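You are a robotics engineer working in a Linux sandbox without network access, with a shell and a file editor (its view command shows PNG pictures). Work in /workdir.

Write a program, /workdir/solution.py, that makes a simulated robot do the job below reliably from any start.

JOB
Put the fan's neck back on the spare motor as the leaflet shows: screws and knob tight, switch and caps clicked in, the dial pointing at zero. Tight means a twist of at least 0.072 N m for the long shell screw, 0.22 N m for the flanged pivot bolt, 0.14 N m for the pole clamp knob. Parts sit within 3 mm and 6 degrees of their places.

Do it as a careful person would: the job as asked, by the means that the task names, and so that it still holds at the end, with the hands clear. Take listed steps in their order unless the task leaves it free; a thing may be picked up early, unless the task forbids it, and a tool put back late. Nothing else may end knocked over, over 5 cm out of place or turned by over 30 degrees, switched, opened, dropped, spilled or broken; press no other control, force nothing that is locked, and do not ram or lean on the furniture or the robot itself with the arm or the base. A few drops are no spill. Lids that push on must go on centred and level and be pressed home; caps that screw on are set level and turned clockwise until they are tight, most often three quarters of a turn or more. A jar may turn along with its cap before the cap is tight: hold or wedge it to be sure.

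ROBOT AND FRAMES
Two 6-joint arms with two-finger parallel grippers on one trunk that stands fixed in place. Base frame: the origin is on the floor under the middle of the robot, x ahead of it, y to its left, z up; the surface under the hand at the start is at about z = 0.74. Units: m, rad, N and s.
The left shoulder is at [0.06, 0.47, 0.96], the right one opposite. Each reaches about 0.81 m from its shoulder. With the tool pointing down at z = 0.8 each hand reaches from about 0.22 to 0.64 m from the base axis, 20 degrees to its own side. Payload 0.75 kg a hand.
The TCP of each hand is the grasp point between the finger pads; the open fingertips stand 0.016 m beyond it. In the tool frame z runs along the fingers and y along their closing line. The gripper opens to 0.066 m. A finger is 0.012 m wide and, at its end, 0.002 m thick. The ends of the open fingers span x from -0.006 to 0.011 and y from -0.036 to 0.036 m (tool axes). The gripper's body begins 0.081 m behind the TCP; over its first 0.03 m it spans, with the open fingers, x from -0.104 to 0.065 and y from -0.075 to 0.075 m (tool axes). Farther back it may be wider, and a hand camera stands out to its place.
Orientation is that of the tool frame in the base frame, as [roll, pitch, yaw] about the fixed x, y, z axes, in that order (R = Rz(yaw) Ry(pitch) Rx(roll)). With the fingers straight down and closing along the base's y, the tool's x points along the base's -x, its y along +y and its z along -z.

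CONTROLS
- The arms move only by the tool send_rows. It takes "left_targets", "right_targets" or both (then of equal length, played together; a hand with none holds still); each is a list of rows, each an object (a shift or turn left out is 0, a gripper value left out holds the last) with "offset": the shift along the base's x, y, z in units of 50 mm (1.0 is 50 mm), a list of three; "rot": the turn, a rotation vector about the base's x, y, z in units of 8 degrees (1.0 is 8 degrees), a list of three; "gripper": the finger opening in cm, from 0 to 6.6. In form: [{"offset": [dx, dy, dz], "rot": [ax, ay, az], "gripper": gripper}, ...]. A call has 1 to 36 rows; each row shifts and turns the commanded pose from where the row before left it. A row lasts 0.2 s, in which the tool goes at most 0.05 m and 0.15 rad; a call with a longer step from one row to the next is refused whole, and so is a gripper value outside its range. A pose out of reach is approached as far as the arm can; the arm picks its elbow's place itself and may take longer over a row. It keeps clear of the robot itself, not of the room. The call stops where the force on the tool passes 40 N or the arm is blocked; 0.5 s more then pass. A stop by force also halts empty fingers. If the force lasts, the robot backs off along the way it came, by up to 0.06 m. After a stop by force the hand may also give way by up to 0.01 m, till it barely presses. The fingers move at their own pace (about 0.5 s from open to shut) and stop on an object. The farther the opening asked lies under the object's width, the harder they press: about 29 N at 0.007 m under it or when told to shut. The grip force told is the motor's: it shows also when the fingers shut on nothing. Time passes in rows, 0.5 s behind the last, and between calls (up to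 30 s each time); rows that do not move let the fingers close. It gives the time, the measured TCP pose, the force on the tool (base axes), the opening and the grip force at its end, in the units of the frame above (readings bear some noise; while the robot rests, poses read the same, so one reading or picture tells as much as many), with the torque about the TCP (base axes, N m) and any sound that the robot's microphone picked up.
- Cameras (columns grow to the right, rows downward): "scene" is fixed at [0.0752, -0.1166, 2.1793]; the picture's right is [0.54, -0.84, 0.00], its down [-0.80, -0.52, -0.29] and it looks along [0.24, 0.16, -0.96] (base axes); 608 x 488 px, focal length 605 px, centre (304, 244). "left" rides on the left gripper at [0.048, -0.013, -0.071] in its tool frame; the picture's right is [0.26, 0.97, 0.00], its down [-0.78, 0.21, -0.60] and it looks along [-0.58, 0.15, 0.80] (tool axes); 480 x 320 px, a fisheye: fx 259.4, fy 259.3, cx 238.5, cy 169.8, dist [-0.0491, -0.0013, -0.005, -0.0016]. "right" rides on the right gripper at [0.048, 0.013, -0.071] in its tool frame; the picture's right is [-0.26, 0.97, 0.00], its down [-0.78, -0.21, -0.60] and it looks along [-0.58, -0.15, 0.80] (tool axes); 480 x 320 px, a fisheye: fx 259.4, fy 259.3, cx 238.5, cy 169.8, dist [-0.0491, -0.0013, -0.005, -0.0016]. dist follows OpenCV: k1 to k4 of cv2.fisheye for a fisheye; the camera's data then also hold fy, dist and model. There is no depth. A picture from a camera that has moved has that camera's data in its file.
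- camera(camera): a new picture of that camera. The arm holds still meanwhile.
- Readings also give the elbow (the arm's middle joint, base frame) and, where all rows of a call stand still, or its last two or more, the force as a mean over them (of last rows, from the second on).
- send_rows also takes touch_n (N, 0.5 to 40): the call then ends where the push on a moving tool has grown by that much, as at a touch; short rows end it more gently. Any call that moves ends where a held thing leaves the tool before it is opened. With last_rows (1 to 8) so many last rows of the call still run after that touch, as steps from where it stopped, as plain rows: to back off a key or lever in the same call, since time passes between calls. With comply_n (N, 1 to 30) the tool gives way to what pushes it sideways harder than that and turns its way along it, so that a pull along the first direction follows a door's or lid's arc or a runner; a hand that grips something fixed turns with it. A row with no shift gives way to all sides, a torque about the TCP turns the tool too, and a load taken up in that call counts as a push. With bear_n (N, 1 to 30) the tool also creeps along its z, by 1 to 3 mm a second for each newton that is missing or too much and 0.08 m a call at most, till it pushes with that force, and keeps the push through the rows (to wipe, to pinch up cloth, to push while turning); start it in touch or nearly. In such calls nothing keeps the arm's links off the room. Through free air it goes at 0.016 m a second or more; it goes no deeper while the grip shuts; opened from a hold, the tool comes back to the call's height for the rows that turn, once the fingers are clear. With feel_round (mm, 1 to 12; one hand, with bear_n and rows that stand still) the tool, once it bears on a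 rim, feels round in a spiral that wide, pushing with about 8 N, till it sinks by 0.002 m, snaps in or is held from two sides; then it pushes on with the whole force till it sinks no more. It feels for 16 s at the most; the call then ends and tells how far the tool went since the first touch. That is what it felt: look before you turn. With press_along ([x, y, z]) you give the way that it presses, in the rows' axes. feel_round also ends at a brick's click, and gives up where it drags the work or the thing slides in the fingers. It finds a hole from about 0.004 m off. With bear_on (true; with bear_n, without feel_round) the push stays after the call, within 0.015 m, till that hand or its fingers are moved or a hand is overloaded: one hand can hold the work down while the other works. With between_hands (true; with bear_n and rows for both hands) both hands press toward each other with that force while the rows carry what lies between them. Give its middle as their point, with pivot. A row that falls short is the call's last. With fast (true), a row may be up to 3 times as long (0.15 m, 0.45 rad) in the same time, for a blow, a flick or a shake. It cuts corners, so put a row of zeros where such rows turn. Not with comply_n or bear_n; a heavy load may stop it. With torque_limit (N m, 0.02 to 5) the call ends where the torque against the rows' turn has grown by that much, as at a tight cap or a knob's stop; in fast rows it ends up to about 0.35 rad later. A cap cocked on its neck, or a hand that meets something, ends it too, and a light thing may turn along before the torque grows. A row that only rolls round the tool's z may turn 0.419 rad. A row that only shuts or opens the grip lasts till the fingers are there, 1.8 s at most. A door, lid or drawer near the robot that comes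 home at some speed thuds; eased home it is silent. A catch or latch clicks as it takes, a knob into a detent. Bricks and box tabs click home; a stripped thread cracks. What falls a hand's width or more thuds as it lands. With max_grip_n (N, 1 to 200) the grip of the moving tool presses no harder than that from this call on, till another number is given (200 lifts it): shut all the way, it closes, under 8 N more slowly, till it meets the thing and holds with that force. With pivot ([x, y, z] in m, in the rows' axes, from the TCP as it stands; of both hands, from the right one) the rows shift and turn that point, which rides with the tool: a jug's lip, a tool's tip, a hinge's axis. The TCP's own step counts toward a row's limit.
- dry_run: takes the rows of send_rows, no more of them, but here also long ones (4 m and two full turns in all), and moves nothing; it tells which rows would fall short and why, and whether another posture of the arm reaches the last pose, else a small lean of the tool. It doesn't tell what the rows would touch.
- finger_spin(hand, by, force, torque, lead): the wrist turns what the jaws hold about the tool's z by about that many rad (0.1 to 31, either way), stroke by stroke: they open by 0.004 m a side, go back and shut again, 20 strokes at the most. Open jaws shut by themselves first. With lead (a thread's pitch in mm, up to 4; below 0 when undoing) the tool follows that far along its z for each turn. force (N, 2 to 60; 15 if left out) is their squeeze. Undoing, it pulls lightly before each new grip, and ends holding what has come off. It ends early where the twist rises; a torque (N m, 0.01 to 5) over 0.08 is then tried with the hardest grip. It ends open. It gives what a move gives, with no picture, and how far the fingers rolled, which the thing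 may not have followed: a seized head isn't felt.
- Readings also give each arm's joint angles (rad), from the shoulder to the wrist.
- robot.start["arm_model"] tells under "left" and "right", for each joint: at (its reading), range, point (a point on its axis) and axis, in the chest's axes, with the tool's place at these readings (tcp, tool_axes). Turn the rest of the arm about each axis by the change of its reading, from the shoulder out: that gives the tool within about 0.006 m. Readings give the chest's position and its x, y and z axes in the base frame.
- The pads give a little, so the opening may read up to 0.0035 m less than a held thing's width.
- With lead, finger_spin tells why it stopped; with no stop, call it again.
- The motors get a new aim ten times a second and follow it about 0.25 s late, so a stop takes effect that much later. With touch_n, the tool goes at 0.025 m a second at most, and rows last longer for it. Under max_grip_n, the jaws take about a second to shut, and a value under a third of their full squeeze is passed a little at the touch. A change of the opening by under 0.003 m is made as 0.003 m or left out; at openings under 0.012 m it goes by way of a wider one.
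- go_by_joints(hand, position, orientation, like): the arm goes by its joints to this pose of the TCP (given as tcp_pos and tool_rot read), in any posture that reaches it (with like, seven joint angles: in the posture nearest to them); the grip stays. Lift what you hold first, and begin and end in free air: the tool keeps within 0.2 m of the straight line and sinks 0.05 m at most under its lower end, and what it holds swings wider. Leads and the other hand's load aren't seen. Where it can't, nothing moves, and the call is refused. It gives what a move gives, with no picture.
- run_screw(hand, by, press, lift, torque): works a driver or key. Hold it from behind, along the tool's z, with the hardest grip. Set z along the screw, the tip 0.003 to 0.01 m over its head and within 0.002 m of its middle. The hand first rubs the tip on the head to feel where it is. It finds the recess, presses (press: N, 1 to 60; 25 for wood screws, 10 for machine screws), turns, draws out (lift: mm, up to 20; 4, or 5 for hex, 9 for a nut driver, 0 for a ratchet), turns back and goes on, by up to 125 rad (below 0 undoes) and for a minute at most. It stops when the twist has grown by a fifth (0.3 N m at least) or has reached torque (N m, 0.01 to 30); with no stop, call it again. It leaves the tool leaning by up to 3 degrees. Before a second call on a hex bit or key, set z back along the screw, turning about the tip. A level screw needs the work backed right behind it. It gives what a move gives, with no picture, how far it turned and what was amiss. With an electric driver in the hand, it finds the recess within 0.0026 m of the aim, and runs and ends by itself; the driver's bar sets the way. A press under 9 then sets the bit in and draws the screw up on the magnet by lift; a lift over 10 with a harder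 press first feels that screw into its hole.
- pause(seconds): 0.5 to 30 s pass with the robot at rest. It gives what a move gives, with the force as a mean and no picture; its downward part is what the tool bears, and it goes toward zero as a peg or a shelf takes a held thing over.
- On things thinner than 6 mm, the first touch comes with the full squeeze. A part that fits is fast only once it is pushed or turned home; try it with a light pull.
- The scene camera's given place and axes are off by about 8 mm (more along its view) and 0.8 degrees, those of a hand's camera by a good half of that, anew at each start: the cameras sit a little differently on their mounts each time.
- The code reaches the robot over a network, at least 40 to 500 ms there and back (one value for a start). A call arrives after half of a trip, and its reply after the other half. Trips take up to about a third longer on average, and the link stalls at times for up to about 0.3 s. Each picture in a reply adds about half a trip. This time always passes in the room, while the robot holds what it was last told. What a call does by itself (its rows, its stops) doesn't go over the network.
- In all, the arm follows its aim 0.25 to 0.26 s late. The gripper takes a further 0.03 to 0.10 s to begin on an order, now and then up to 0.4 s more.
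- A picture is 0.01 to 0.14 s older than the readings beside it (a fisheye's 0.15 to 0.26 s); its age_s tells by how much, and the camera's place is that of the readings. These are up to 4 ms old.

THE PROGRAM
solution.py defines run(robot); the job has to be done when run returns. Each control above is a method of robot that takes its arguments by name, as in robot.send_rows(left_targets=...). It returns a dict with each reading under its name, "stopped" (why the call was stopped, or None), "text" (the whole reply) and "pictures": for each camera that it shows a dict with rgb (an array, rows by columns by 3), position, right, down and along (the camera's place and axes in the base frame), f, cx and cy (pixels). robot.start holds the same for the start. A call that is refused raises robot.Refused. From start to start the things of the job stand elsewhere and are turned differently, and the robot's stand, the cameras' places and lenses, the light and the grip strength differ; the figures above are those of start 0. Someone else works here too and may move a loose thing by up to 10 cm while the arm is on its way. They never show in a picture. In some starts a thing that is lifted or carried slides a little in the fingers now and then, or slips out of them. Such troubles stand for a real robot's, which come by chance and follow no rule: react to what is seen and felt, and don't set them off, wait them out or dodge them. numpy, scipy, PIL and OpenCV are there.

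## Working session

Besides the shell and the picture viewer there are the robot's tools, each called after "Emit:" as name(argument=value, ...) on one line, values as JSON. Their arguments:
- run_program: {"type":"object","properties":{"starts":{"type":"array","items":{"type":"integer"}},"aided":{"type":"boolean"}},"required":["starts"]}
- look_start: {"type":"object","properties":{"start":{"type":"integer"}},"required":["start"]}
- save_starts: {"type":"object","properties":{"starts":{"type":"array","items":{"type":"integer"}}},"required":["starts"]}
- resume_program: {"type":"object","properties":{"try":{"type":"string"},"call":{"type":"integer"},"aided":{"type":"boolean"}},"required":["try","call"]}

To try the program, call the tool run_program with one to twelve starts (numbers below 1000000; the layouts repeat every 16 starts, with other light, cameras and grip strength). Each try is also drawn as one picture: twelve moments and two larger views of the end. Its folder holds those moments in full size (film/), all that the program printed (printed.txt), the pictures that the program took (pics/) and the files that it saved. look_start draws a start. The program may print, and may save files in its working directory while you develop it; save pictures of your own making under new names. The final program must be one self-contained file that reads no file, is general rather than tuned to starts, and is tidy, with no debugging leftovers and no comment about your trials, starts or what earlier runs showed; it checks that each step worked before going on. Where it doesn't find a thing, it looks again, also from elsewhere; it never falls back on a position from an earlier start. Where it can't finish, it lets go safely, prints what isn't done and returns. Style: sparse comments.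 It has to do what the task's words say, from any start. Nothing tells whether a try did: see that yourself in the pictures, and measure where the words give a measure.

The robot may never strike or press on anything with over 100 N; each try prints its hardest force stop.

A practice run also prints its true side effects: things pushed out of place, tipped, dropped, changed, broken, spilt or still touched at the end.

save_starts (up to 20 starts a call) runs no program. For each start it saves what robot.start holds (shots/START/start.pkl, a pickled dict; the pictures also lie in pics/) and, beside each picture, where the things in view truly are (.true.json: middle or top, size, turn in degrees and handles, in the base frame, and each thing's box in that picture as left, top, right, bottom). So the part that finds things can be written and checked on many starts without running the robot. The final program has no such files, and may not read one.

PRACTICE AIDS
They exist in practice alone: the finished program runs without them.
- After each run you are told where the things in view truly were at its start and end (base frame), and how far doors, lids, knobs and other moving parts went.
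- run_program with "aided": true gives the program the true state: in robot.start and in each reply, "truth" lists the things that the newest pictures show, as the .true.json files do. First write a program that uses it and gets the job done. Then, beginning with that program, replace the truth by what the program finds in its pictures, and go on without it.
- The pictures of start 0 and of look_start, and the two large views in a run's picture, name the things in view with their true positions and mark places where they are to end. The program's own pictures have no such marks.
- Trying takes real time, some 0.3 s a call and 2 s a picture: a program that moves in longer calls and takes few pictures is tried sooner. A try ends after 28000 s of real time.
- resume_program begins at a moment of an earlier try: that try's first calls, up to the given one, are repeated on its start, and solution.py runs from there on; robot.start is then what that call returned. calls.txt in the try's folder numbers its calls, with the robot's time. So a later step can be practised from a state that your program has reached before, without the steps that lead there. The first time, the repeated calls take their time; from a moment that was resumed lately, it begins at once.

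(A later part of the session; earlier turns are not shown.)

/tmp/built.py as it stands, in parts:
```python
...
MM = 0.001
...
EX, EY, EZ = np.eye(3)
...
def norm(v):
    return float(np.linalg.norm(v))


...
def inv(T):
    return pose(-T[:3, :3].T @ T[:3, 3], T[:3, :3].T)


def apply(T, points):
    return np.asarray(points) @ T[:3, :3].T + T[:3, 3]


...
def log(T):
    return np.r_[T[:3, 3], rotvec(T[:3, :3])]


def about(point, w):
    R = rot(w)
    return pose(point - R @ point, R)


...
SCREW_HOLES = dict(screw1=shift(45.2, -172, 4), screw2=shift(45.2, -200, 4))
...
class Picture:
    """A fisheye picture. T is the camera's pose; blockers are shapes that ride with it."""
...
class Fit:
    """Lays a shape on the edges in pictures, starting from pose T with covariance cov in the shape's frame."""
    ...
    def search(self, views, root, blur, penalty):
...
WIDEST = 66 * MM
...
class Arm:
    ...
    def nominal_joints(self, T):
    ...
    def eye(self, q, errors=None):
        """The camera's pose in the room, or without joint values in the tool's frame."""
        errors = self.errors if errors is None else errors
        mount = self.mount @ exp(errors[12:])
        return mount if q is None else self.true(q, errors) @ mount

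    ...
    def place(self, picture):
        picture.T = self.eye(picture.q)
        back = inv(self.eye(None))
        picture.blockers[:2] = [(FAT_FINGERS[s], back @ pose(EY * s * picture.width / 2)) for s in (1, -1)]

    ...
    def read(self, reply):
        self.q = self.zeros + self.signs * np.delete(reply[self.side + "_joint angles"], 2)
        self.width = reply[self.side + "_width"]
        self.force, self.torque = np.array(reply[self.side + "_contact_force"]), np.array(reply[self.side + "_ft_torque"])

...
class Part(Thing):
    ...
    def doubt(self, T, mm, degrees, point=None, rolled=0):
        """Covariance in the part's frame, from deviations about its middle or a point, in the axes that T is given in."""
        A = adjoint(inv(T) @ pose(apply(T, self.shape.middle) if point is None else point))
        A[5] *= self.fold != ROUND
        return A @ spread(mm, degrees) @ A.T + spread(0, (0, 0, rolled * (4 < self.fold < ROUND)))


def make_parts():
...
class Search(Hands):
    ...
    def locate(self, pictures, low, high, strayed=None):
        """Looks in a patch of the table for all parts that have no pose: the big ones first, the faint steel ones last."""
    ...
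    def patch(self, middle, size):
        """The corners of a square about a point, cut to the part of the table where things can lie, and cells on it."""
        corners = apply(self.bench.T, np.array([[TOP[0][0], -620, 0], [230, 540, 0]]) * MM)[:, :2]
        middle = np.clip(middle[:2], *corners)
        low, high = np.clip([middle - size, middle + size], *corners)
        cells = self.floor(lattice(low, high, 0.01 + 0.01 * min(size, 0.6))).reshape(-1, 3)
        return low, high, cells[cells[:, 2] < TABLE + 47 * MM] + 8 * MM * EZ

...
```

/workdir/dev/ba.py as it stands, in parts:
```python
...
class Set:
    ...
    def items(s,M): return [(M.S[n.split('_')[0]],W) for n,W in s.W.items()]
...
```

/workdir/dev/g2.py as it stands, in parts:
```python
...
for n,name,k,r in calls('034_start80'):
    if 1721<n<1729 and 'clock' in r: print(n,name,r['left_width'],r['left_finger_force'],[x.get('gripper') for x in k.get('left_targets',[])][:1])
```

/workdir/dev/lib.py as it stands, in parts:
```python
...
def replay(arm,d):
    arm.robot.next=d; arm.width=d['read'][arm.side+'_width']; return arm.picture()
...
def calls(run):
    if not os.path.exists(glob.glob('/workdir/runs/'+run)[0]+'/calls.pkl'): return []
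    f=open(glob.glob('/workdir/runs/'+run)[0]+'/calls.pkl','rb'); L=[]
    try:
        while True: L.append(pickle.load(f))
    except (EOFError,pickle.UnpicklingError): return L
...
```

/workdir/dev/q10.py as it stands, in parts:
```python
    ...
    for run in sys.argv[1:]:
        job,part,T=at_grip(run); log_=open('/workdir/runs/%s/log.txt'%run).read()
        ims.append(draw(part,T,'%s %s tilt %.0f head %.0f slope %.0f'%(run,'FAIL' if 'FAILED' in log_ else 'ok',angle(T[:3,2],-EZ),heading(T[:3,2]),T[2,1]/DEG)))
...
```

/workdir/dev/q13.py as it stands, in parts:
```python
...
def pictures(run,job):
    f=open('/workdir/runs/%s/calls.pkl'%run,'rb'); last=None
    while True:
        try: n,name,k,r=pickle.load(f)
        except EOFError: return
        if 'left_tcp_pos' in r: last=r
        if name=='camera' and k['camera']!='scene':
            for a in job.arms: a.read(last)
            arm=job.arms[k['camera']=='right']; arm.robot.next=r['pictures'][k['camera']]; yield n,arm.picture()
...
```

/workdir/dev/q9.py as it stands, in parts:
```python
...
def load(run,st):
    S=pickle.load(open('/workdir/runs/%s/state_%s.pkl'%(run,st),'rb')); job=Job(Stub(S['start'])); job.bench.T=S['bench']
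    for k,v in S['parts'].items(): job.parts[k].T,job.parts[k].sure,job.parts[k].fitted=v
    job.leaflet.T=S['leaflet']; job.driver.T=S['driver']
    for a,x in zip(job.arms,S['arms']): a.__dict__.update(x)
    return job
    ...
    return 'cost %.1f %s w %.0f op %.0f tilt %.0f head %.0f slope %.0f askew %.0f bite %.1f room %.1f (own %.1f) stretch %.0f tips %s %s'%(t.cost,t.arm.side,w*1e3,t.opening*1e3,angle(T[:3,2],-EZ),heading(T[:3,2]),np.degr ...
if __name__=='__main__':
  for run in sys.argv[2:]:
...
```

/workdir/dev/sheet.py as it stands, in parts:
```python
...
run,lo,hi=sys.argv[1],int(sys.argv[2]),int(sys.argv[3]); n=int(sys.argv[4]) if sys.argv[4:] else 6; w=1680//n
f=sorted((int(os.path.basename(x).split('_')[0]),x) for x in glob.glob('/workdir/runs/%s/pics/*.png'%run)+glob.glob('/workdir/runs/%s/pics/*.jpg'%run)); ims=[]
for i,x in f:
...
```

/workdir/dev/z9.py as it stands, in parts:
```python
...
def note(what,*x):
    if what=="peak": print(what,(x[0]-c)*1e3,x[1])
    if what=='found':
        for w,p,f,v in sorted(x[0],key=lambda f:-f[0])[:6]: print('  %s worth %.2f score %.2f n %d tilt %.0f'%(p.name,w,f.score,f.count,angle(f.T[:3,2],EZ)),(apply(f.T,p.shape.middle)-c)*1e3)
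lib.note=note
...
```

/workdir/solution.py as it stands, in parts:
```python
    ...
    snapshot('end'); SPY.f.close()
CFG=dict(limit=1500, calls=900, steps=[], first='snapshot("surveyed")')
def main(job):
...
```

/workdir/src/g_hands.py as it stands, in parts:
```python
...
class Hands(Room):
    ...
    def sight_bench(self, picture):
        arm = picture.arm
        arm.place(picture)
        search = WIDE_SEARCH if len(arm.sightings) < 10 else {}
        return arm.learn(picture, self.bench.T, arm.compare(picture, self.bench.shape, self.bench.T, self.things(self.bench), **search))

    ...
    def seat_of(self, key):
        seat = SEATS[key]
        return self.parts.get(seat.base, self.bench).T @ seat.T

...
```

```bash
cd /workdir; cp final_061.py solution.py; grep -i -E "switch" runs/062_start612/log.txt | cut -c1-260; grep -n "'found'" -A8 dev/hooks.py | cut -c1-260; sed -n '/^class Fit/,/^class /p' src/c_vision.py | cut -c1-160 | head -90; ls dev | tr '\n' ' '
```

```text
80 183s seen switch True est-true -0.1,0.1,0.4 tilt 90/90 yaw 153/-4.0
51:    elif what in('found','fingers','screw'): pass
52-    elif what=='route':
53-        part,take,stops=a; say(what,part.name,float(take.cost),*([take.arm.side,'via' if stops else 'direct','tilt %.0f slope %.0f w %.0f open %.0f'%(angle(take.tool[:3,2],-EZ),take.tool[2,1]/DEG,part.widths[take.grip]*1e3,take.opening*1e3)] if take.arm els
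54-    elif what=='key': CFG['key']=a[0]
55-    elif what=='snapshot': snapshot(a[0])
56-    elif what=='stroke':
57-        arm,pt=a[:2]; a=(0,*a); key=CFG['key']; part=JOB.parts[key]; c=true_of(part); t=min(c,key=lambda t:norm((true_bench(SPY.truth)@inv(JOB.bench.T)@part.T)[:3,3]-t['centre'])) if c else {}
58-        say(what,'q5 %.2f w %.1f Fz %.0f'%(arm.q[5],arm.width*1000,arm.force[2]),(apply(arm.tool,pt)-apply(JOB.seat_of(key),EZ*SEATS[key].thread.head))*1000,'tw %.2f'%arm.twist(),t.get('centre'),t.get('yaw'),*[' '.join('%d'%round(x) for x in v) for v in a[3
59-    elif what=='picture':
class Fit:
    """Lays a shape on the edges in pictures, starting from pose T with covariance cov in the shape's frame."""

    def __init__(self, shape, T, cov, pictures, others, blurs=(1,), reaches=(3, 2, 1.5)):
        self.T, self.information, self.score, self.count = T, np.zeros((6, 6)), 0.0, 0
        values, vectors = np.linalg.eigh(cov)
        root = vectors * np.sqrt(np.maximum(values, 0))
        views = self.views(shape, pictures, others)
        for stage, blur in enumerate(blurs if views else ()):
            self.search(views, root * 0.45 ** stage, blur, 0.004 * (stage == 0))
        if views and max(np.abs(p.trace(e[:1], T)[0] - p.trace(e[:1], self.T)[0]).max() for p, e in views) > 3:
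            views = self.views(shape, pictures, others)
        for reach in reaches if views else ():
            self.descend(views, reach, T, cov)

    def views(self, shape, pictures, others):
        found = [(p, p.visible(shape, self.T, others)) for p in pictures]
        return [(p, edges) for p, edges in found if len(edges) > 5]

    def search(self, views, root, blur, penalty):
        twists = (DRAWS @ root.T).astype("f4")
        every = 1 + sum(len(edges) for _, edges in views) // 300
        total, count = 0, 0
        for picture, edges in views:
            uv, normals, flow = picture.trace(edges[::every], self.T)
            tried = (twists @ flow.reshape(-1, 6).T.astype("f4")).reshape(len(twists), -1, 2) + uv.astype("f4")
            total, count = total + picture.support(tried, normals, blur).sum(1), count + len(uv)
        self.T = self.T @ exp(twists[np.argmax(total / (255 * count) - penalty * (DRAWS ** 2).sum(1))].astype(float))

    def descend(self, views, reach, start, cov):
        rows = []
        for picture, edges in views:
            uv, normals, flow = picture.trace(edges, self.T)
            rows.append(np.c_[np.einsum("ni,nij->nj", normals, flow), np.stack(picture.match(uv, normals, reach), 1)])
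        rows = np.vstack(rows)
        J, offset, clear = rows[:, :6], rows[:, 6], rows[:, 7]
        back, step = log(inv(self.T) @ start), np.zeros(6)
        for _ in range(4):
            weight = clear / (1 + ((offset - J @ step) / (0.3 * reach)) ** 2)
            self.information = J.T @ (J * weight[:, None])
            step = back + np.linalg.solve(np.eye(6) + cov @ self.information, cov @ J.T @ (weight * (offset - J @ back)))
        self.T, self.count = self.T @ exp(step), len(rows)
        self.score = float(np.mean(clear * (np.abs(offset - J @ step) < 0.8)))
L a2.py a3.py a4.py a5.py a6.py a7.py a8.py aid.py am.pkl am.py am2.py am3.py ba.py base0.py col0.py d1.py e1.py e2.py e3.py e4.py ed.py fing.pkl found fr.py g1.py g10.py g11.py g12.py g2.py g3.py g4.py g5.py g6.py g7.py g8.py g9.py hooks.py j1.py j2.py k1.py k2.py k3.py k4.py k5.py k6.py k7.py kin0.py lg.py lib.py m_aided.py m_e5.py m_hand.py m_job.py m_rec.py m_x.py memtest.py mk.py mk302.py ov.py ovs.py p1.py p10.py p11.py p12.py p13.py p14.py p15.py p2.py p3.py p4.py p5.py p6.py p7.py p8.py p9.py pp.py q.py q1.py q10.py q11.py q12.py q13.py q14.py q15.py q16.py q17.py q18.py q19.py q2.py q20.py q21.py q22.py q3.py q4.py q5.py q6.py q7.py q8.py q9.py refit.py replay.py s1.py s10.py s11.py s12.py s2.py s3.py s4.py s5.py s6.py s7.py s8.py s9.py sfm.py sheet.py smoke.py smoke2.py state_5_0.pkl state_5_11.pkl state_5_7.pkl sw.py synth.py t1.py t2.py t3.py t4.py t5.py t6.py t7.py t8.py t9.py tl.py u1.py u2.py u3.py u4.py u5.py unused.py vis0.py w1.py w2.py w3.py w4.py w5.py w6.py x1.py x2.py x3.py x4.py x5.py x6.py x7.py x8.py x9.py y1.py y10.py y2.py y3.py y4.py y5.py y6.py y7.py y8.py y9.py z1.py z10.py z11.py z12.py z13.py z14.py z15.py z16.py z17.py z2.py z3.py z4.py z5.py z6.py z7.py z8.py z9.py 
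```

```bash
cd /workdir; sed -n '252,376p' src/h_search.py | cut -c1-160; cat runs/061_start612/pics/189_left.json | tr -d ' \n' | cut -c1-700; echo; sed -n '/^class Picture/,/def project/p' src/c_vision.py | cut -c1-160
```

```text
    def locate(self, pictures, low, high, strayed=None):
        """Looks in a patch of the table for all parts that have no pose: the big ones first, the faint steel ones last."""
        for wanted in ((WHITE,), (BLACK, GREY, RED, BROWN, ORANGE), (STEEL,)):
            parts, before = [], None
            while parts != before:
                before, parts = parts, [p for p in (*self.parts.values(), self.driver) if p.T is None and p.colour in wanted]
                if parts and parts != before:
                    self.identify(parts, self.volume(pictures, low, high))
        if strayed and (strayed.T is None or not strayed.sure):
            self.rummage(strayed, pictures, low, high)

    def find_screws(self, pictures, least):
        """Looks for the screws in their rack."""
        for key, hole in SCREW_HOLES.items():
            part, T = self.parts[key], self.bench.T @ hole
            if part.T is None:
                nearest = sorted(pictures, key=lambda p: -len(p.visible(part.shape, T, self.things())))[:4]
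                fit = Fit(part.shape, T, part.doubt(T, 0.7, 0.5), nearest, self.things(), (2, 1))
                note("rack", fit.score, fit.count)
                if fit.score >= least:
                    part.T, part.sure = T, fit.score > 0.25

    def clashes(self, part, T):
        """Whether a part at that pose would share its place with another."""
        def covers(a, A, b, B):
            gap = apply(inv(A) @ B, b.middle) - a.middle
            return norm(gap) < 12 * MM or (np.abs(gap) < 0.4 * (a.high - a.low)).all()

        others = [(p.shape, p.T) for p in self.parts.values() if p.T is not None and p.shape.radius < 0.05]
        return any(covers(part.shape, T, *other) or covers(*other, part.shape, T) for other in others)

    def floor(self, points):
        """The points, moved up or down onto the table or the fixture that stands there."""
        local = apply(inv(self.bench.T), points.reshape(-1, 3)) * [1, 1, 0]
        origin = local.mean(0) + 8 * EZ
        rays = unit(local - origin)
        depth = np.minimum(self.bench.shape.hit(origin, rays), -8 / rays[:, 2])
        return apply(self.bench.T, origin + rays * depth[:, None]).reshape(points.shape)

    def viewpoints(self, low, high, count=220):
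        """Pairs of an arm and joint values from which its camera can safely look down on a patch."""
        found = []
        for arm in self.free_arms():
            draws = self.random.uniform([*low - 0.06, TABLE + 0.08, -np.pi, -0.5, -0.45], [*high + 0.03, TABLE + 0.25, np.pi, 0.8, 0.45], (3000, 6))
            tools = spun(2, draws[:, 3]) @ spun(1, draws[:, 4]) @ spun(0, draws[:, 5]) @ DOWN
            tools[:, :3, 3] = draws[:, :3]
            q = arm.joints(tools)
            q = q[arm.allows(q) & (arm.stretch(q) < REACH - 15 * MM) & (np.abs(q[:, 5]) < 2.6) & (np.abs(q[:, 3]) < 1)][:2 * count]
            if len(q):
                found += [(arm, v) for v in q[self.clearance(arm, q, WIDEST, self.things(), enough=30 * MM) > 29 * MM][:count]]
        return found

    def coverage(self, arm, q, cells, sharp):
        """How well a picture from there would show each of the cells: fully from the distance `sharp` or nearer."""
        picture = copy.copy(arm.lens)
        picture.q, picture.width, picture.blockers = q, WIDEST, []
        arm.place(picture)
        X, rays = apply(inv(picture.T), cells), cells - picture.T[:3, 3]
        distance = np.linalg.norm(X, axis=1)
        worth = np.minimum((sharp / distance) ** 2, 1) * -rays[:, 2] / distance * picture.inside(picture.project(X), 20) * (distance < 0.42)
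        ids = np.flatnonzero(worth)
        for aside in (-6 * MM, 6 * MM):
            worth[ids] *= ~picture.hidden(X[ids] + aside * EX, self.things(self.leaflet))
        return worth

    def tour(self, cells, need, count, sharp):
        """Takes pictures that between them show the cells in need, and lessens the need by what they show."""
        pool = self.viewpoints(cells[need > 0, :2].min(0), cells[need > 0, :2].max(0))
        worths = np.array([self.coverage(arm, q, cells, sharp) for arm, q in pool])
        eyes = np.array([arm.eye(q)[:3, 3] for arm, q in pool])
        chosen, fresh, pictures = [], np.ones(len(pool)), []
        for _ in range(min(count, len(pool))):
            best = int(((worths @ need + 1e-6) * fresh).argmax())
            chosen.append(pool[best])
            need *= 1 - 0.7 * worths[best]
            fresh = np.minimum(fresh, np.linalg.norm(eyes - eyes[best], axis=1) / 0.1)
        while chosen:
            chosen.sort(key=lambda view: (view[0] is not self.busy, np.abs(view[1] - view[0].q) @ [3, 3, 3, 1, 1, 1]))
            arm, q = chosen.pop(0)
            with contextlib.suppress(Trouble):
                self.go(arm, arm.true(q), WIDEST)
            pictures.append(self.look(arm))
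        for picture in pictures:
            picture.arm.place(picture)
        return pictures

    def patch(self, middle, size):
        """The corners of a square about a point, cut to the part of the table where things can lie, and cells on it."""
        corners = apply(self.bench.T, np.array([[TOP[0][0], -620, 0], [230, 540, 0]]) * MM)[:, :2]
        middle = np.clip(middle[:2], *corners)
        low, high = np.clip([middle - size, middle + size], *corners)
        cells = self.floor(lattice(low, high, 0.01 + 0.01 * min(size, 0.6))).reshape(-1, 3)
        return low, high, cells[cells[:, 2] < TABLE + 47 * MM] + 8 * MM * EZ

    def seek(self, middle, size, count, pictures=(), strayed=None):
        """Looks over a patch till all parts are found, or one that has strayed, and more closely at whatever else shows there."""
        wanted = [strayed] if strayed else self.parts.values()
        low, high, cells = self.patch(middle, size)
        need = np.exp(-(np.linalg.norm(cells - middle, axis=1) / size) ** 2)
        pictures = [*pictures, *self.tour(cells, need, count, 0.25)]
        if not self.leaflet.sure:
            self.find_leaflet(pictures)
        for again in (True, True, False):
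            for picture in pictures:
                picture.arm.place(picture)
            self.find_screws(pictures, 0 if again else 0.2)
            self.locate(pictures, low, high, strayed)
            doubtful = [part for part in wanted if part.T is None or not part.sure]
            if not again or not doubtful:
                break
            if all(part.T is not None for part in doubtful):
                spots = np.array([part.over(part.T, 4 * MM) for part in doubtful])
                pictures += self.tour(spots, np.ones(len(spots)), 1 + len(spots), 0.14)
                for part in doubtful:
                    part.T = None
                self.find_screws(pictures, 0.2)
                self.locate(pictures, low, high, strayed)
                if all(part.T is not None for part in doubtful):
                    break
            unexplained = self.volume(pictures, low, high).voxels[..., 0].max(2)
            index = ((cells[:, :2] - low) / Volume.STEP).T
            need += ndimage.map_coordinates(ndimage.maximum_filter(unexplained, 5), index, order=0) > 0.45
            pictures += self.tour(cells, need, 2 + count // 3, 0.18)
        return all(part.T is not None for part in wanted)

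{"position":[0.4105,0.1485,0.8912],"right":[-0.0739,0.9951,0.0655],"down":[0.7375,0.0103,0.6754],"along":[0.6714,0.0981,-0.7346],"f":259.4,"cx":238.5,"cy":169.8,"fy":259.3,"dist":[-0.0491,-0.0013,-0.005,-0.0016],"model":"fisheye","age_s":0.197}

class Picture:
    """A fisheye picture. T is the camera's pose; blockers are shapes that ride with it."""

    def __init__(self, data):
        self.rgb = np.ascontiguousarray(data["rgb"])
        self.f, self.c, self.k = np.array([data["f"], data["fy"]]), np.array([data["cx"], data["cy"]]), data["dist"]
        self.T = frame_of(data)
        self.light = cv2.GaussianBlur(cv2.LUT(self.rgb, (np.arange(256, dtype="f4") / 255) ** GAMMA), (0, 0), 0.6)
        self.size = np.array(self.rgb.shape[1::-1])
        self.blockers, self.maps = [], {}

    def stretch(self, theta):
        u, k = np.minimum(theta, 1.35) ** 2, self.k
        return 1 + u * (k[0] + u * (k[1] + u * (k[2] + u * k[3])))

    def project(self, X):
```

```bash
cd /workdir/dev; export OMP_NUM_THREADS=1 OPENBLAS_NUM_THREADS=1 PYTHONPATH=.:$PYTHONPATH
cat > q23.py <<'EOF'
from q9 import *
import lib
def pics(job,run,lo,hi,width=WIDEST):
    out=[]
    for i,f in sorted((int(os.path.basename(x).split('_')[0]),x) for x in glob.glob('/workdir/runs/%s/pics/*.png'%run)):
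        if lo<=i<=hi and 'scene' not in f:
            d=json.load(open(f[:-3]+'json')); d['rgb']=cv2.imread(f)[...,::-1]; p=Picture(d); arm=job.arms['right' in f]
            p.q,p.width,p.arm,p.id=arm.nominal_joints(p.T@inv(arm.mount)),width,arm,i; arm.place(p); out.append(p)
    return out
if __name__=='__main__':
    job=load('062_start612','surveyed'); sw=job.parts['switch']; truth=sw.T.copy()
    def note(what,*a):
        if what=='found':
            for w,p,fit,views in sorted(a[0],key=lambda f:-f[0]):
                if p is sw and norm((fit.T-truth)[:3,3])<0.04: print('   worth %.2f score %.2f n %d'%(w,fit.score,fit.count),'z',fit.T[:3,2].round(1),[v.id for v in views])
    lib.note=note
    for hi in (75,79,91,104):
        P=pics(job,'061_start612',1,hi); print('up to',hi)
        for k,p in job.parts.items():
            if k not in SCREW_HOLES: p.T,p.last_seen=None,[]
        low,high,_=job.patch(apply(job.bench.T,[-0.08,-0.15,0]),0.75); job.locate(P,low,high); print({k:(p.T is not None,p.sure) for k,p in job.parts.items() if not p.sure or p.T is None})
EOF
python q23.py; grep -c . ../runs/062_start612/log.txt; grep -n "camera" ../runs/062_start612/calls.txt | wc -l
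```

```text
up to 75
   worth 1.73 score 0.26 n 489 z [ 1.  -0.1 -0. ] [75, 13, 6, 17]
   worth 1.16 score 0.20 n 523 z [ 0. -0.  1.] [75, 13, 6, 17]
   worth 1.13 score 0.19 n 521 z [ 0. -0.  1.] [75, 13, 6, 17]
   worth 1.07 score 0.18 n 509 z [-0. -0.  1.] [75, 13, 6, 17]
   worth 1.05 score 0.19 n 465 z [-0.2 -1.  -0. ] [75, 56, 13, 6]
   worth 1.05 score 0.20 n 462 z [-1.   0.1 -0. ] [75, 56, 13, 6]
{'switch': (True, np.False_), 'capacitor': (True, np.False_), 'bolt': (True, np.False_), 'bush': (True, np.False_), 'knob': (True, np.False_)}
up to 79
   worth 1.87 score 0.30 n 491 z [ 1.  -0.1 -0. ] [75, 13, 6, 79]
   worth 1.58 score 0.28 n 511 z [-0. -0.  1.] [75, 13, 6, 79]
   worth 1.48 score 0.26 n 509 z [-0. -0.  1.] [75, 13, 6, 79]
   worth 1.44 score 0.26 n 508 z [-0. -0.  1.] [75, 13, 6, 79]
   worth 1.44 score 0.25 n 484 z [-0. -0.  1.] [75, 13, 6, 79]
   worth 1.06 score 0.19 n 496 z [-0.2 -1.  -0. ] [75, 56, 13, 79]
   worth 0.92 score 0.19 n 446 z [-1.   0.1 -0. ] [75, 56, 13, 6]
   worth 0.87 score 0.17 n 497 z [-0.2  1.  -0. ] [13, 6, 10, 79]
{'switch': (True, np.False_), 'capacitor': (True, np.False_), 'bolt': (True, np.False_), 'bush': (True, np.False_), 'knob': (True, np.False_)}
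up to 91
   worth 1.44 score 0.26 n 640 z [ 1.  -0.1  0. ] [84, 88, 75, 13]
   worth 1.07 score 0.23 n 626 z [-0.1 -1.  -0. ] [84, 88, 75, 56]
{'switch': (True, np.False_), 'terminal': (True, np.False_), 'bolt': (True, np.False_), 'bush': (True, np.False_), 'knob': (True, np.False_)}
up to 104
   worth 2.03 score 0.34 n 851 z [ 1.  -0.1 -0. ] [98, 95, 84, 88]
   worth 1.15 score 0.22 n 841 z [0. 0. 1.] [95, 98, 84, 88]
   worth 1.05 score 0.21 n 846 z [0. 0. 1.] [95, 98, 84, 88]
   worth 1.00 score 0.21 n 850 z [0. 0. 1.] [95, 98, 84, 88]
   worth 0.88 score 0.19 n 801 z [-1.   0.1  0. ] [95, 98, 84, 88]
   worth 0.88 score 0.19 n 836 z [-0.1 -1.   0. ] [95, 98, 84, 88]
   worth 0.74 score 0.18 n 839 z [0. 0. 1.] [95, 98, 84, 88]
{'switch': (True, np.False_), 'bolt': (True, np.False_), 'bush': (True, np.False_), 'knob': (True, np.False_)}
22
24
```

```bash
cd /workdir/dev; head -c 1500 refit.py; echo; echo ----; sed -n '1,50p' hooks.py | cut -c1-230; ls ../runs/*/calls.pkl | sed 's/.*runs\///; s/_start.*//' | uniq -c | tr '\n' ' '; ls ../runs/*/state_switch.pkl | wc -l; grep -n "deceptive" ../src/*.py | cut -c1-150
```

```text
# refit(name, groups, ...): groups = list of dict(T=pose, pics=[...], others=[(shape,T)], sig=(mm3,deg3)); fits '~' numbers of name_shape in src/b_shapes.py (or a_geom)
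from lib import *
from scipy.spatial import cKDTree
def refit(name,groups,iters=4,write=False,prior=1.5,reaches=(3,2,1.5,1.5,1.5,1.5)):
    F='/workdir/src/b_shapes.py'; src=open(F).read(); m=re.search(r'def %s_shape\(\):.*?\n\n\n'%name,src,re.S); txt=m.group(0)
    pat=r'~(-?\d+\.?\d*)'; x0=np.array([float(v) for v in re.findall(pat,txt)]); x=x0.copy()
    def text(x,f='%.5f',t=''):
        it=iter(x); return re.sub(pat,lambda _:t+f%next(it),txt)
    def build(x):
        g=dict(globals()); exec(text(x),g); return g[name+'_shape']()
    for g in groups: g['T0']=g['T']
    n=len(x)
    for it in range(iters):
        sh=build(x); P=[build(x+0.05*e) for e in np.eye(n)]; N=n+6*len(groups); H=np.zeros((N,N)); b=np.zeros(N); reach=reaches[it]; sc=[]
        H[:n,:n]=np.eye(n)/prior**2; b[:n]=(x0-x)/prior**2
        for gi,g in enumerate(groups):
            sl=np.r_[np.arange(n),n+6*gi+np.arange(6)]; T=g['T']
            A=adjoint(inv(T)@pose(apply(T,sh.middle))); W=np.linalg.inv(A@spread(*g.get('sig',(3,3)))@A.T); H[np.ix_(sl[n:],sl[n:])]+=W; b[sl[n:]]+=W@log(inv(T)@g['T0'])
            for p in g['pics']:
                E=p.visible(sh,T,g.get('others',[]))
                if len(E)<10: continue
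                uv,nr,fl=p.trace(E,T); off,cl=p.match(uv,nr,reach); Jp=np.einsum('ni,nij->nj',nr,fl); eye=(inv(T)@p.T)
----


import pickle,time,os,traceback,re
np.set_printoptions(linewidth=220,suppress=True,precision=1)
cv2.setNumThreads(1)
class Spy:
    def __init__(s,r,n=0): s.r=r; s.start=r.start; s.Refused=r.Refused; s.n=n; s.last=r.start; s.truth=r.start.get('truth'); s.f=open('calls.pkl','wb'); pickle.dump((n,'start',{},r.start),s.f)
    def merge(s,new):
        if new: s.truth=[t for t in s.truth or [] if t['name'] not in [u['name'] for u in new]]+list(new)
    def __getattr__(s,name):
        if name.startswith('__'): raise AttributeError(name)
        def call(**k):
            if time.time()-T0>CFG.get('limit',2400) or s.n-CFG.get('mark',s.n)>CFG.get('calls',260): raise SystemExit('limit')
            r=getattr(s.r,name)(**k); s.n+=1; s.merge(r.get('truth'))
            pickle.dump((s.n,name,k,{a:b for a,b in r.items() if a!='truth' or name=='camera'}),s.f)
            if 'clock' in r:
                s.last=r; t=[l for l in r['text'].split('\n') if l and not re.match(r'(head pan|left_|right_|chest|clock|truth|stops so|left joints allow|right joints allow)',l)]
                if t: say('TEXT',*t)
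            return r
        return call
LOGF=None; SPY=None; JOB=None; T0=time.time()
def fmt(v): return ','.join('%.1f'%x for x in np.ravel(v))
def say(*w):
    print(SPY.n,'%.0fs'%SPY.last['clock'],*[fmt(x) if isinstance(x,np.ndarray) else '%.2f'%x if isinstance(x,float) else x for x in w],file=LOGF,flush=True)
def crop(p,part,T,name,others=()):
    X=apply(inv(p.T)@T,part.shape.middle[None]); k=min(6,150/(max(part.shape.radius*1.1,0.03)/norm(X)*260)); c=p.project(X)[0]
    M=np.array([[-k,0,150+k*c[0]],[0,-k,150+k*c[1]]]); im=cv2.warpAffine(p.rgb[:,:,::-1].copy(),M,(300,300),flags=cv2.INTER_CUBIC); E=p.visible(part.shape,T,list(others),3)
    for q in (p.trace(E,T)[0]@M[:,:2].T+M[:,2] if len(E) else ()): cv2.circle(im,tuple(np.round(q*8).astype(int)),5,(255,255,0),-1,cv2.LINE_AA,3)
    cv2.putText(im,'%d %s'%(SPY.n,name),(3,14),0,0.5,(0,255,0),1); cv2.imwrite('ov/%04d_%s.jpg'%(SPY.n,name.replace(' ','_')),im)
def true_of(part):
    if not SPY.truth: return None
    if part is JOB.driver: return [t for t in SPY.truth if 'driver' in t['name']]
    key=[k for k,p in JOB.parts.items() if p is part][0]; c=[t for t in SPY.truth if NAMES.get(t['name'],'screw' if 'shell screw' in t['name'] else '')==key.rstrip('12')]
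    return c
def off_truth(part,T):
    c=true_of(part)
    if not c: return ''
    m=apply(true_bench(SPY.truth)@inv(JOB.bench.T)@T,part.shape.middle); t=min(c,key=lambda t:norm(m-t['centre']))
    return 'est-true %s tilt %.0f/%s yaw %.0f/%s'%(fmt((m-t['centre'])*1000),angle(T[:3,2],EZ),t['tilt'],heading(T[:3,0]),t['yaw'])
def note(what,*a):
    if what in('refine','grasp'):
        part,pics,fit=a[:3]; T=a[3] if len(a)>3 else part.T; m=part.shape.middle
        say(what,part.name,'n',fit.count,'score',fit.score,'moved',(apply(fit.T,m)-apply(T,m))*1000,rotvec(fit.T[:3,:3]@T[:3,:3].T)/DEG,off_truth(part,fit.T),*a[4:])
        crop(pics[-1],part,fit.T,what+' '+part.name,JOB.things(part))
    elif what in('settled','gripped','sink','press','inserted'):
        arm,T,pt=a; d=apply(arm.tool,pt)-apply(T,pt); j=arm.jacobian(arm.q,pt)[:3,1]
        if what=='settled': d[:2]-=j[:2]/j[2]*d[2]
        if what in('sink','press'): return print('   %s %s Fz%.0f;'%(what[0],fmt(d*1000) if what=='sink' else '%.1f'%((arm.tool[2,3]-TABLE)*1000),arm.force[2]),end='',file=LOGF)
        say(what,d*1000,'rot',rotvec(arm.tool[:3,:3]@T[:3,:3].T)/DEG,'F',arm.force,'w %.1f z %.1f'%(arm.width*1000,(arm.tool[2,3]-TABLE)*1000))
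    elif what=='shot': CFG.get('extra') and crop(a[0].picture(),a[1],a[1].T,'shot '+a[1].name,JOB.things(a[1]))
      2 007       2 008       1 009       2 010       2 011       1 012       1 013       1 014       1 015       1 016       1 017       1 018       1 019       1 020      12 021       4 022       3 023       1 024       1 025       1 026       1 027       1 028       1 029       1 030       1 031       1 032       1 033       4 034       1 036       5 039      12 040      12 041      12 042      12 043      12 050      10 051      12 052       1 053      12 056       1 058       4 059      10 060       1 062 136
../src/e_parts.py:45:    In a deceptive one, one face may pass for another. A slender one is held so that the camera sees its tip, and needs a steady 
../src/e_parts.py:49:    def __init__(self, name, shape, fold, colour, pinches, rests=(0,), stays=None, looks=None, deceptive=False, slender=False, cl
../src/e_parts.py:51:        self.name, self.fold, self.colour, self.deceptive, self.slender, self.clarity = name, fold, colour, deceptive, slender, c
../src/e_parts.py:113:                    + pinch(14, 27.5, across=(0, 90), dislike=0.5, askew=20), (0, 90), (0, -90), looks=4, deceptive=True),
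../src/j_job.py:137:            if goal is not None and part.deceptive:
```

```bash
cd /workdir/dev; export OMP_NUM_THREADS=1 OPENBLAS_NUM_THREADS=1 PYTHONPATH=.:$PYTHONPATH
cat > q24.py <<'EOF'
from q23 import *
D=[]
for f in sorted(glob.glob('/workdir/runs/0[45]*/state_switch.pkl')):
    run=f.split('/')[3]
    try:
        L=open('/workdir/runs/%s/log.txt'%run).read(); L=L[L.index('STEP switch'):]; m=re.search(r'(\d+) \d+s refine switch.*',L); n=int(m.group(1))
        job=load(run,'switch'); c=open('/workdir/runs/%s/calls.pkl'%run,'rb')
        while True:
            i,name,k,r=pickle.load(c)
            if 'left_width' in r: last=r
            if i==n: break
        assert name=='camera'; arm=job.arms[k['camera']=='right']; arm.read(last); p=replay(arm,dict(r['pictures'][arm.side],read=last)); job.sight_bench(p)
        D.append((run,dict(r['pictures'][arm.side]),p.T,p.blockers,job.parts['switch'].T,job.things(job.parts['switch']),m.group(0)))
    except Exception as e: print(run,repr(e)[:60])
job=load('062_start612','surveyed'); job.parts['lower'].T=job.seat_of('lower'); job.parts['ring'].T=job.seat_of('ring'); p=pics(job,'061_start612',189,189,0.06)[0]; job.sight_bench(p)
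d=json.load(open('/workdir/runs/061_start612/pics/189_left.json')); d['rgb']=p.rgb
D.append(('061_start612',d,p.T,p.blockers,job.parts['switch'].T,job.things(job.parts['switch']),'failed'))
pickle.dump(D,open('/tmp/sw.pkl','wb')); print(len(D))
EOF
time python q24.py | tail -12
cat > q25.py <<'EOF'
from lib import *
D=pickle.load(open('/tmp/sw.pkl','rb')); part=make_parts()['switch']; c=EZ*13.85*MM
FACES=[np.eye(4)]+[about(c,a*np.pi/2) for a in (EX,-EX,EY,-EY,2*EX)]
rows=[]
for run,d,T,bl,S,things,line in D:
    p=Picture(d); p.T,p.blockers=T,bl
    fits=[Fit(part.shape,P,part.doubt(P,(1.5,1.5,0.5),(0.7,0.7,3)),[p],things,(2,1)) for P in S@FACES if P[2,2]>-0.5]
    s=np.array([f.score for f in fits]); n=np.array([f.count for f in fits]); rows.append((s[0]/s[1:].max(),run,s,n,S[2,2],line[-50:]))
for r in sorted(rows,key=lambda r:r[0])[:14]+[rows[-1]]: print('%.2f'%r[0],*r[1:4],'%.0f'%r[4],r[5])
print(np.percentile([r[0] for r in rows],[5,10,25,50,90]))
EOF
time python q25.py
```

```text
76
0.77 042_start183 [0.07 0.04 0.05 0.07 0.09] [383 377 364 354 347] 0 .8 est-true 23.8,96.7,0.4 tilt 90/90 yaw -134/88.0
0.87 041_start175 [0.1  0.09 0.09 0.07 0.11] [349 348 381 403 315] 0 3 est-true 20.0,47.0,-0.2 tilt 90/90 yaw 45/-148.0
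0.96 050_start414 [0.49 0.34 0.3  0.51 0.33] [219 206 205 152 213] 0 .1 est-true 0.4,-0.4,0.1 tilt 90/90 yaw -91/-173.0
0.98 041_start171 [0.38 0.3  0.3  0.32 0.39] [373 363 343 344 345] -0 -1.1 est-true 1.4,0.2,0.1 tilt 90/90 yaw 145/128.0
1.08 043_start236 [0.36 0.24 0.25 0.27 0.33] [262 270 261 256 253] 0 .2 est-true 0.9,0.7,-0.3 tilt 90/90 yaw -106/153.0
1.08 043_start227 [0.48 0.34 0.31 0.38 0.45] [360 357 343 330 327] -0 1.4 est-true 0.7,0.7,-0.0 tilt 90/90 yaw -29/141.0
1.09 042_start191 [0.52 0.29 0.27 0.36 0.48] [327 325 335 346 236] -0 est-true -0.6,-0.1,-0.2 tilt 91/90 yaw -153/-146.0
1.10 040_start162 [0.62 0.39 0.38 0.41 0.56] [331 381 361 373 282] -0 3 est-true -0.1,-0.1,0.1 tilt 90/90 yaw 148/-151.0
1.11 052_start518 [0.56 0.33 0.33 0.36 0.5 ] [310 352 348 362 268] -0  310 score 0.56 moved -0.7,0.9,-0.2 0.2,-0.1,-2.3 
1.11 051_start507 [0.44 0.33 0.33 0.33 0.39] [361 351 342 333 331] 0 n 361 score 0.43 moved 0.1,0.4,-0.3 1.0,-0.7,-0.8 
1.12 040_start163 [0.46 0.31 0.32 0.35 0.41] [345 339 328 314 310] -0 -0.5 est-true 1.0,0.4,0.3 tilt 90/90 yaw -33/141.0
1.12 050_start403 [0.38 0.29 0.3  0.32 0.34] [371 365 351 339 336] -0 .9 est-true 1.0,0.2,-0.1 tilt 90/90 yaw -107/141.0
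1.12 052_start524 [0.53 0.31 0.47 0.3  0.33] [110 167 113 180 184] 0 n 110 score 0.53 moved -0.0,-0.1,0.0 -0.2,0.1,1.6 
1.13 050_start402 [0.52 0.33 0.32 0.35 0.46] [336 399 375 393 303] -0 0.9 est-true 0.1,0.6,0.0 tilt 91/90 yaw 159/-157.0
1.43 061_start612 [0.45 0.29 0.3  0.31 0.3 ] [300 315 325 306 323] 0 failed
[1.06 1.11 1.17 1.27 1.48]
real	0m46.853s
user	0m38.575s
sys	0m3.025s

real	0m7.646s
user	0m7.017s
sys	0m0.673s
```

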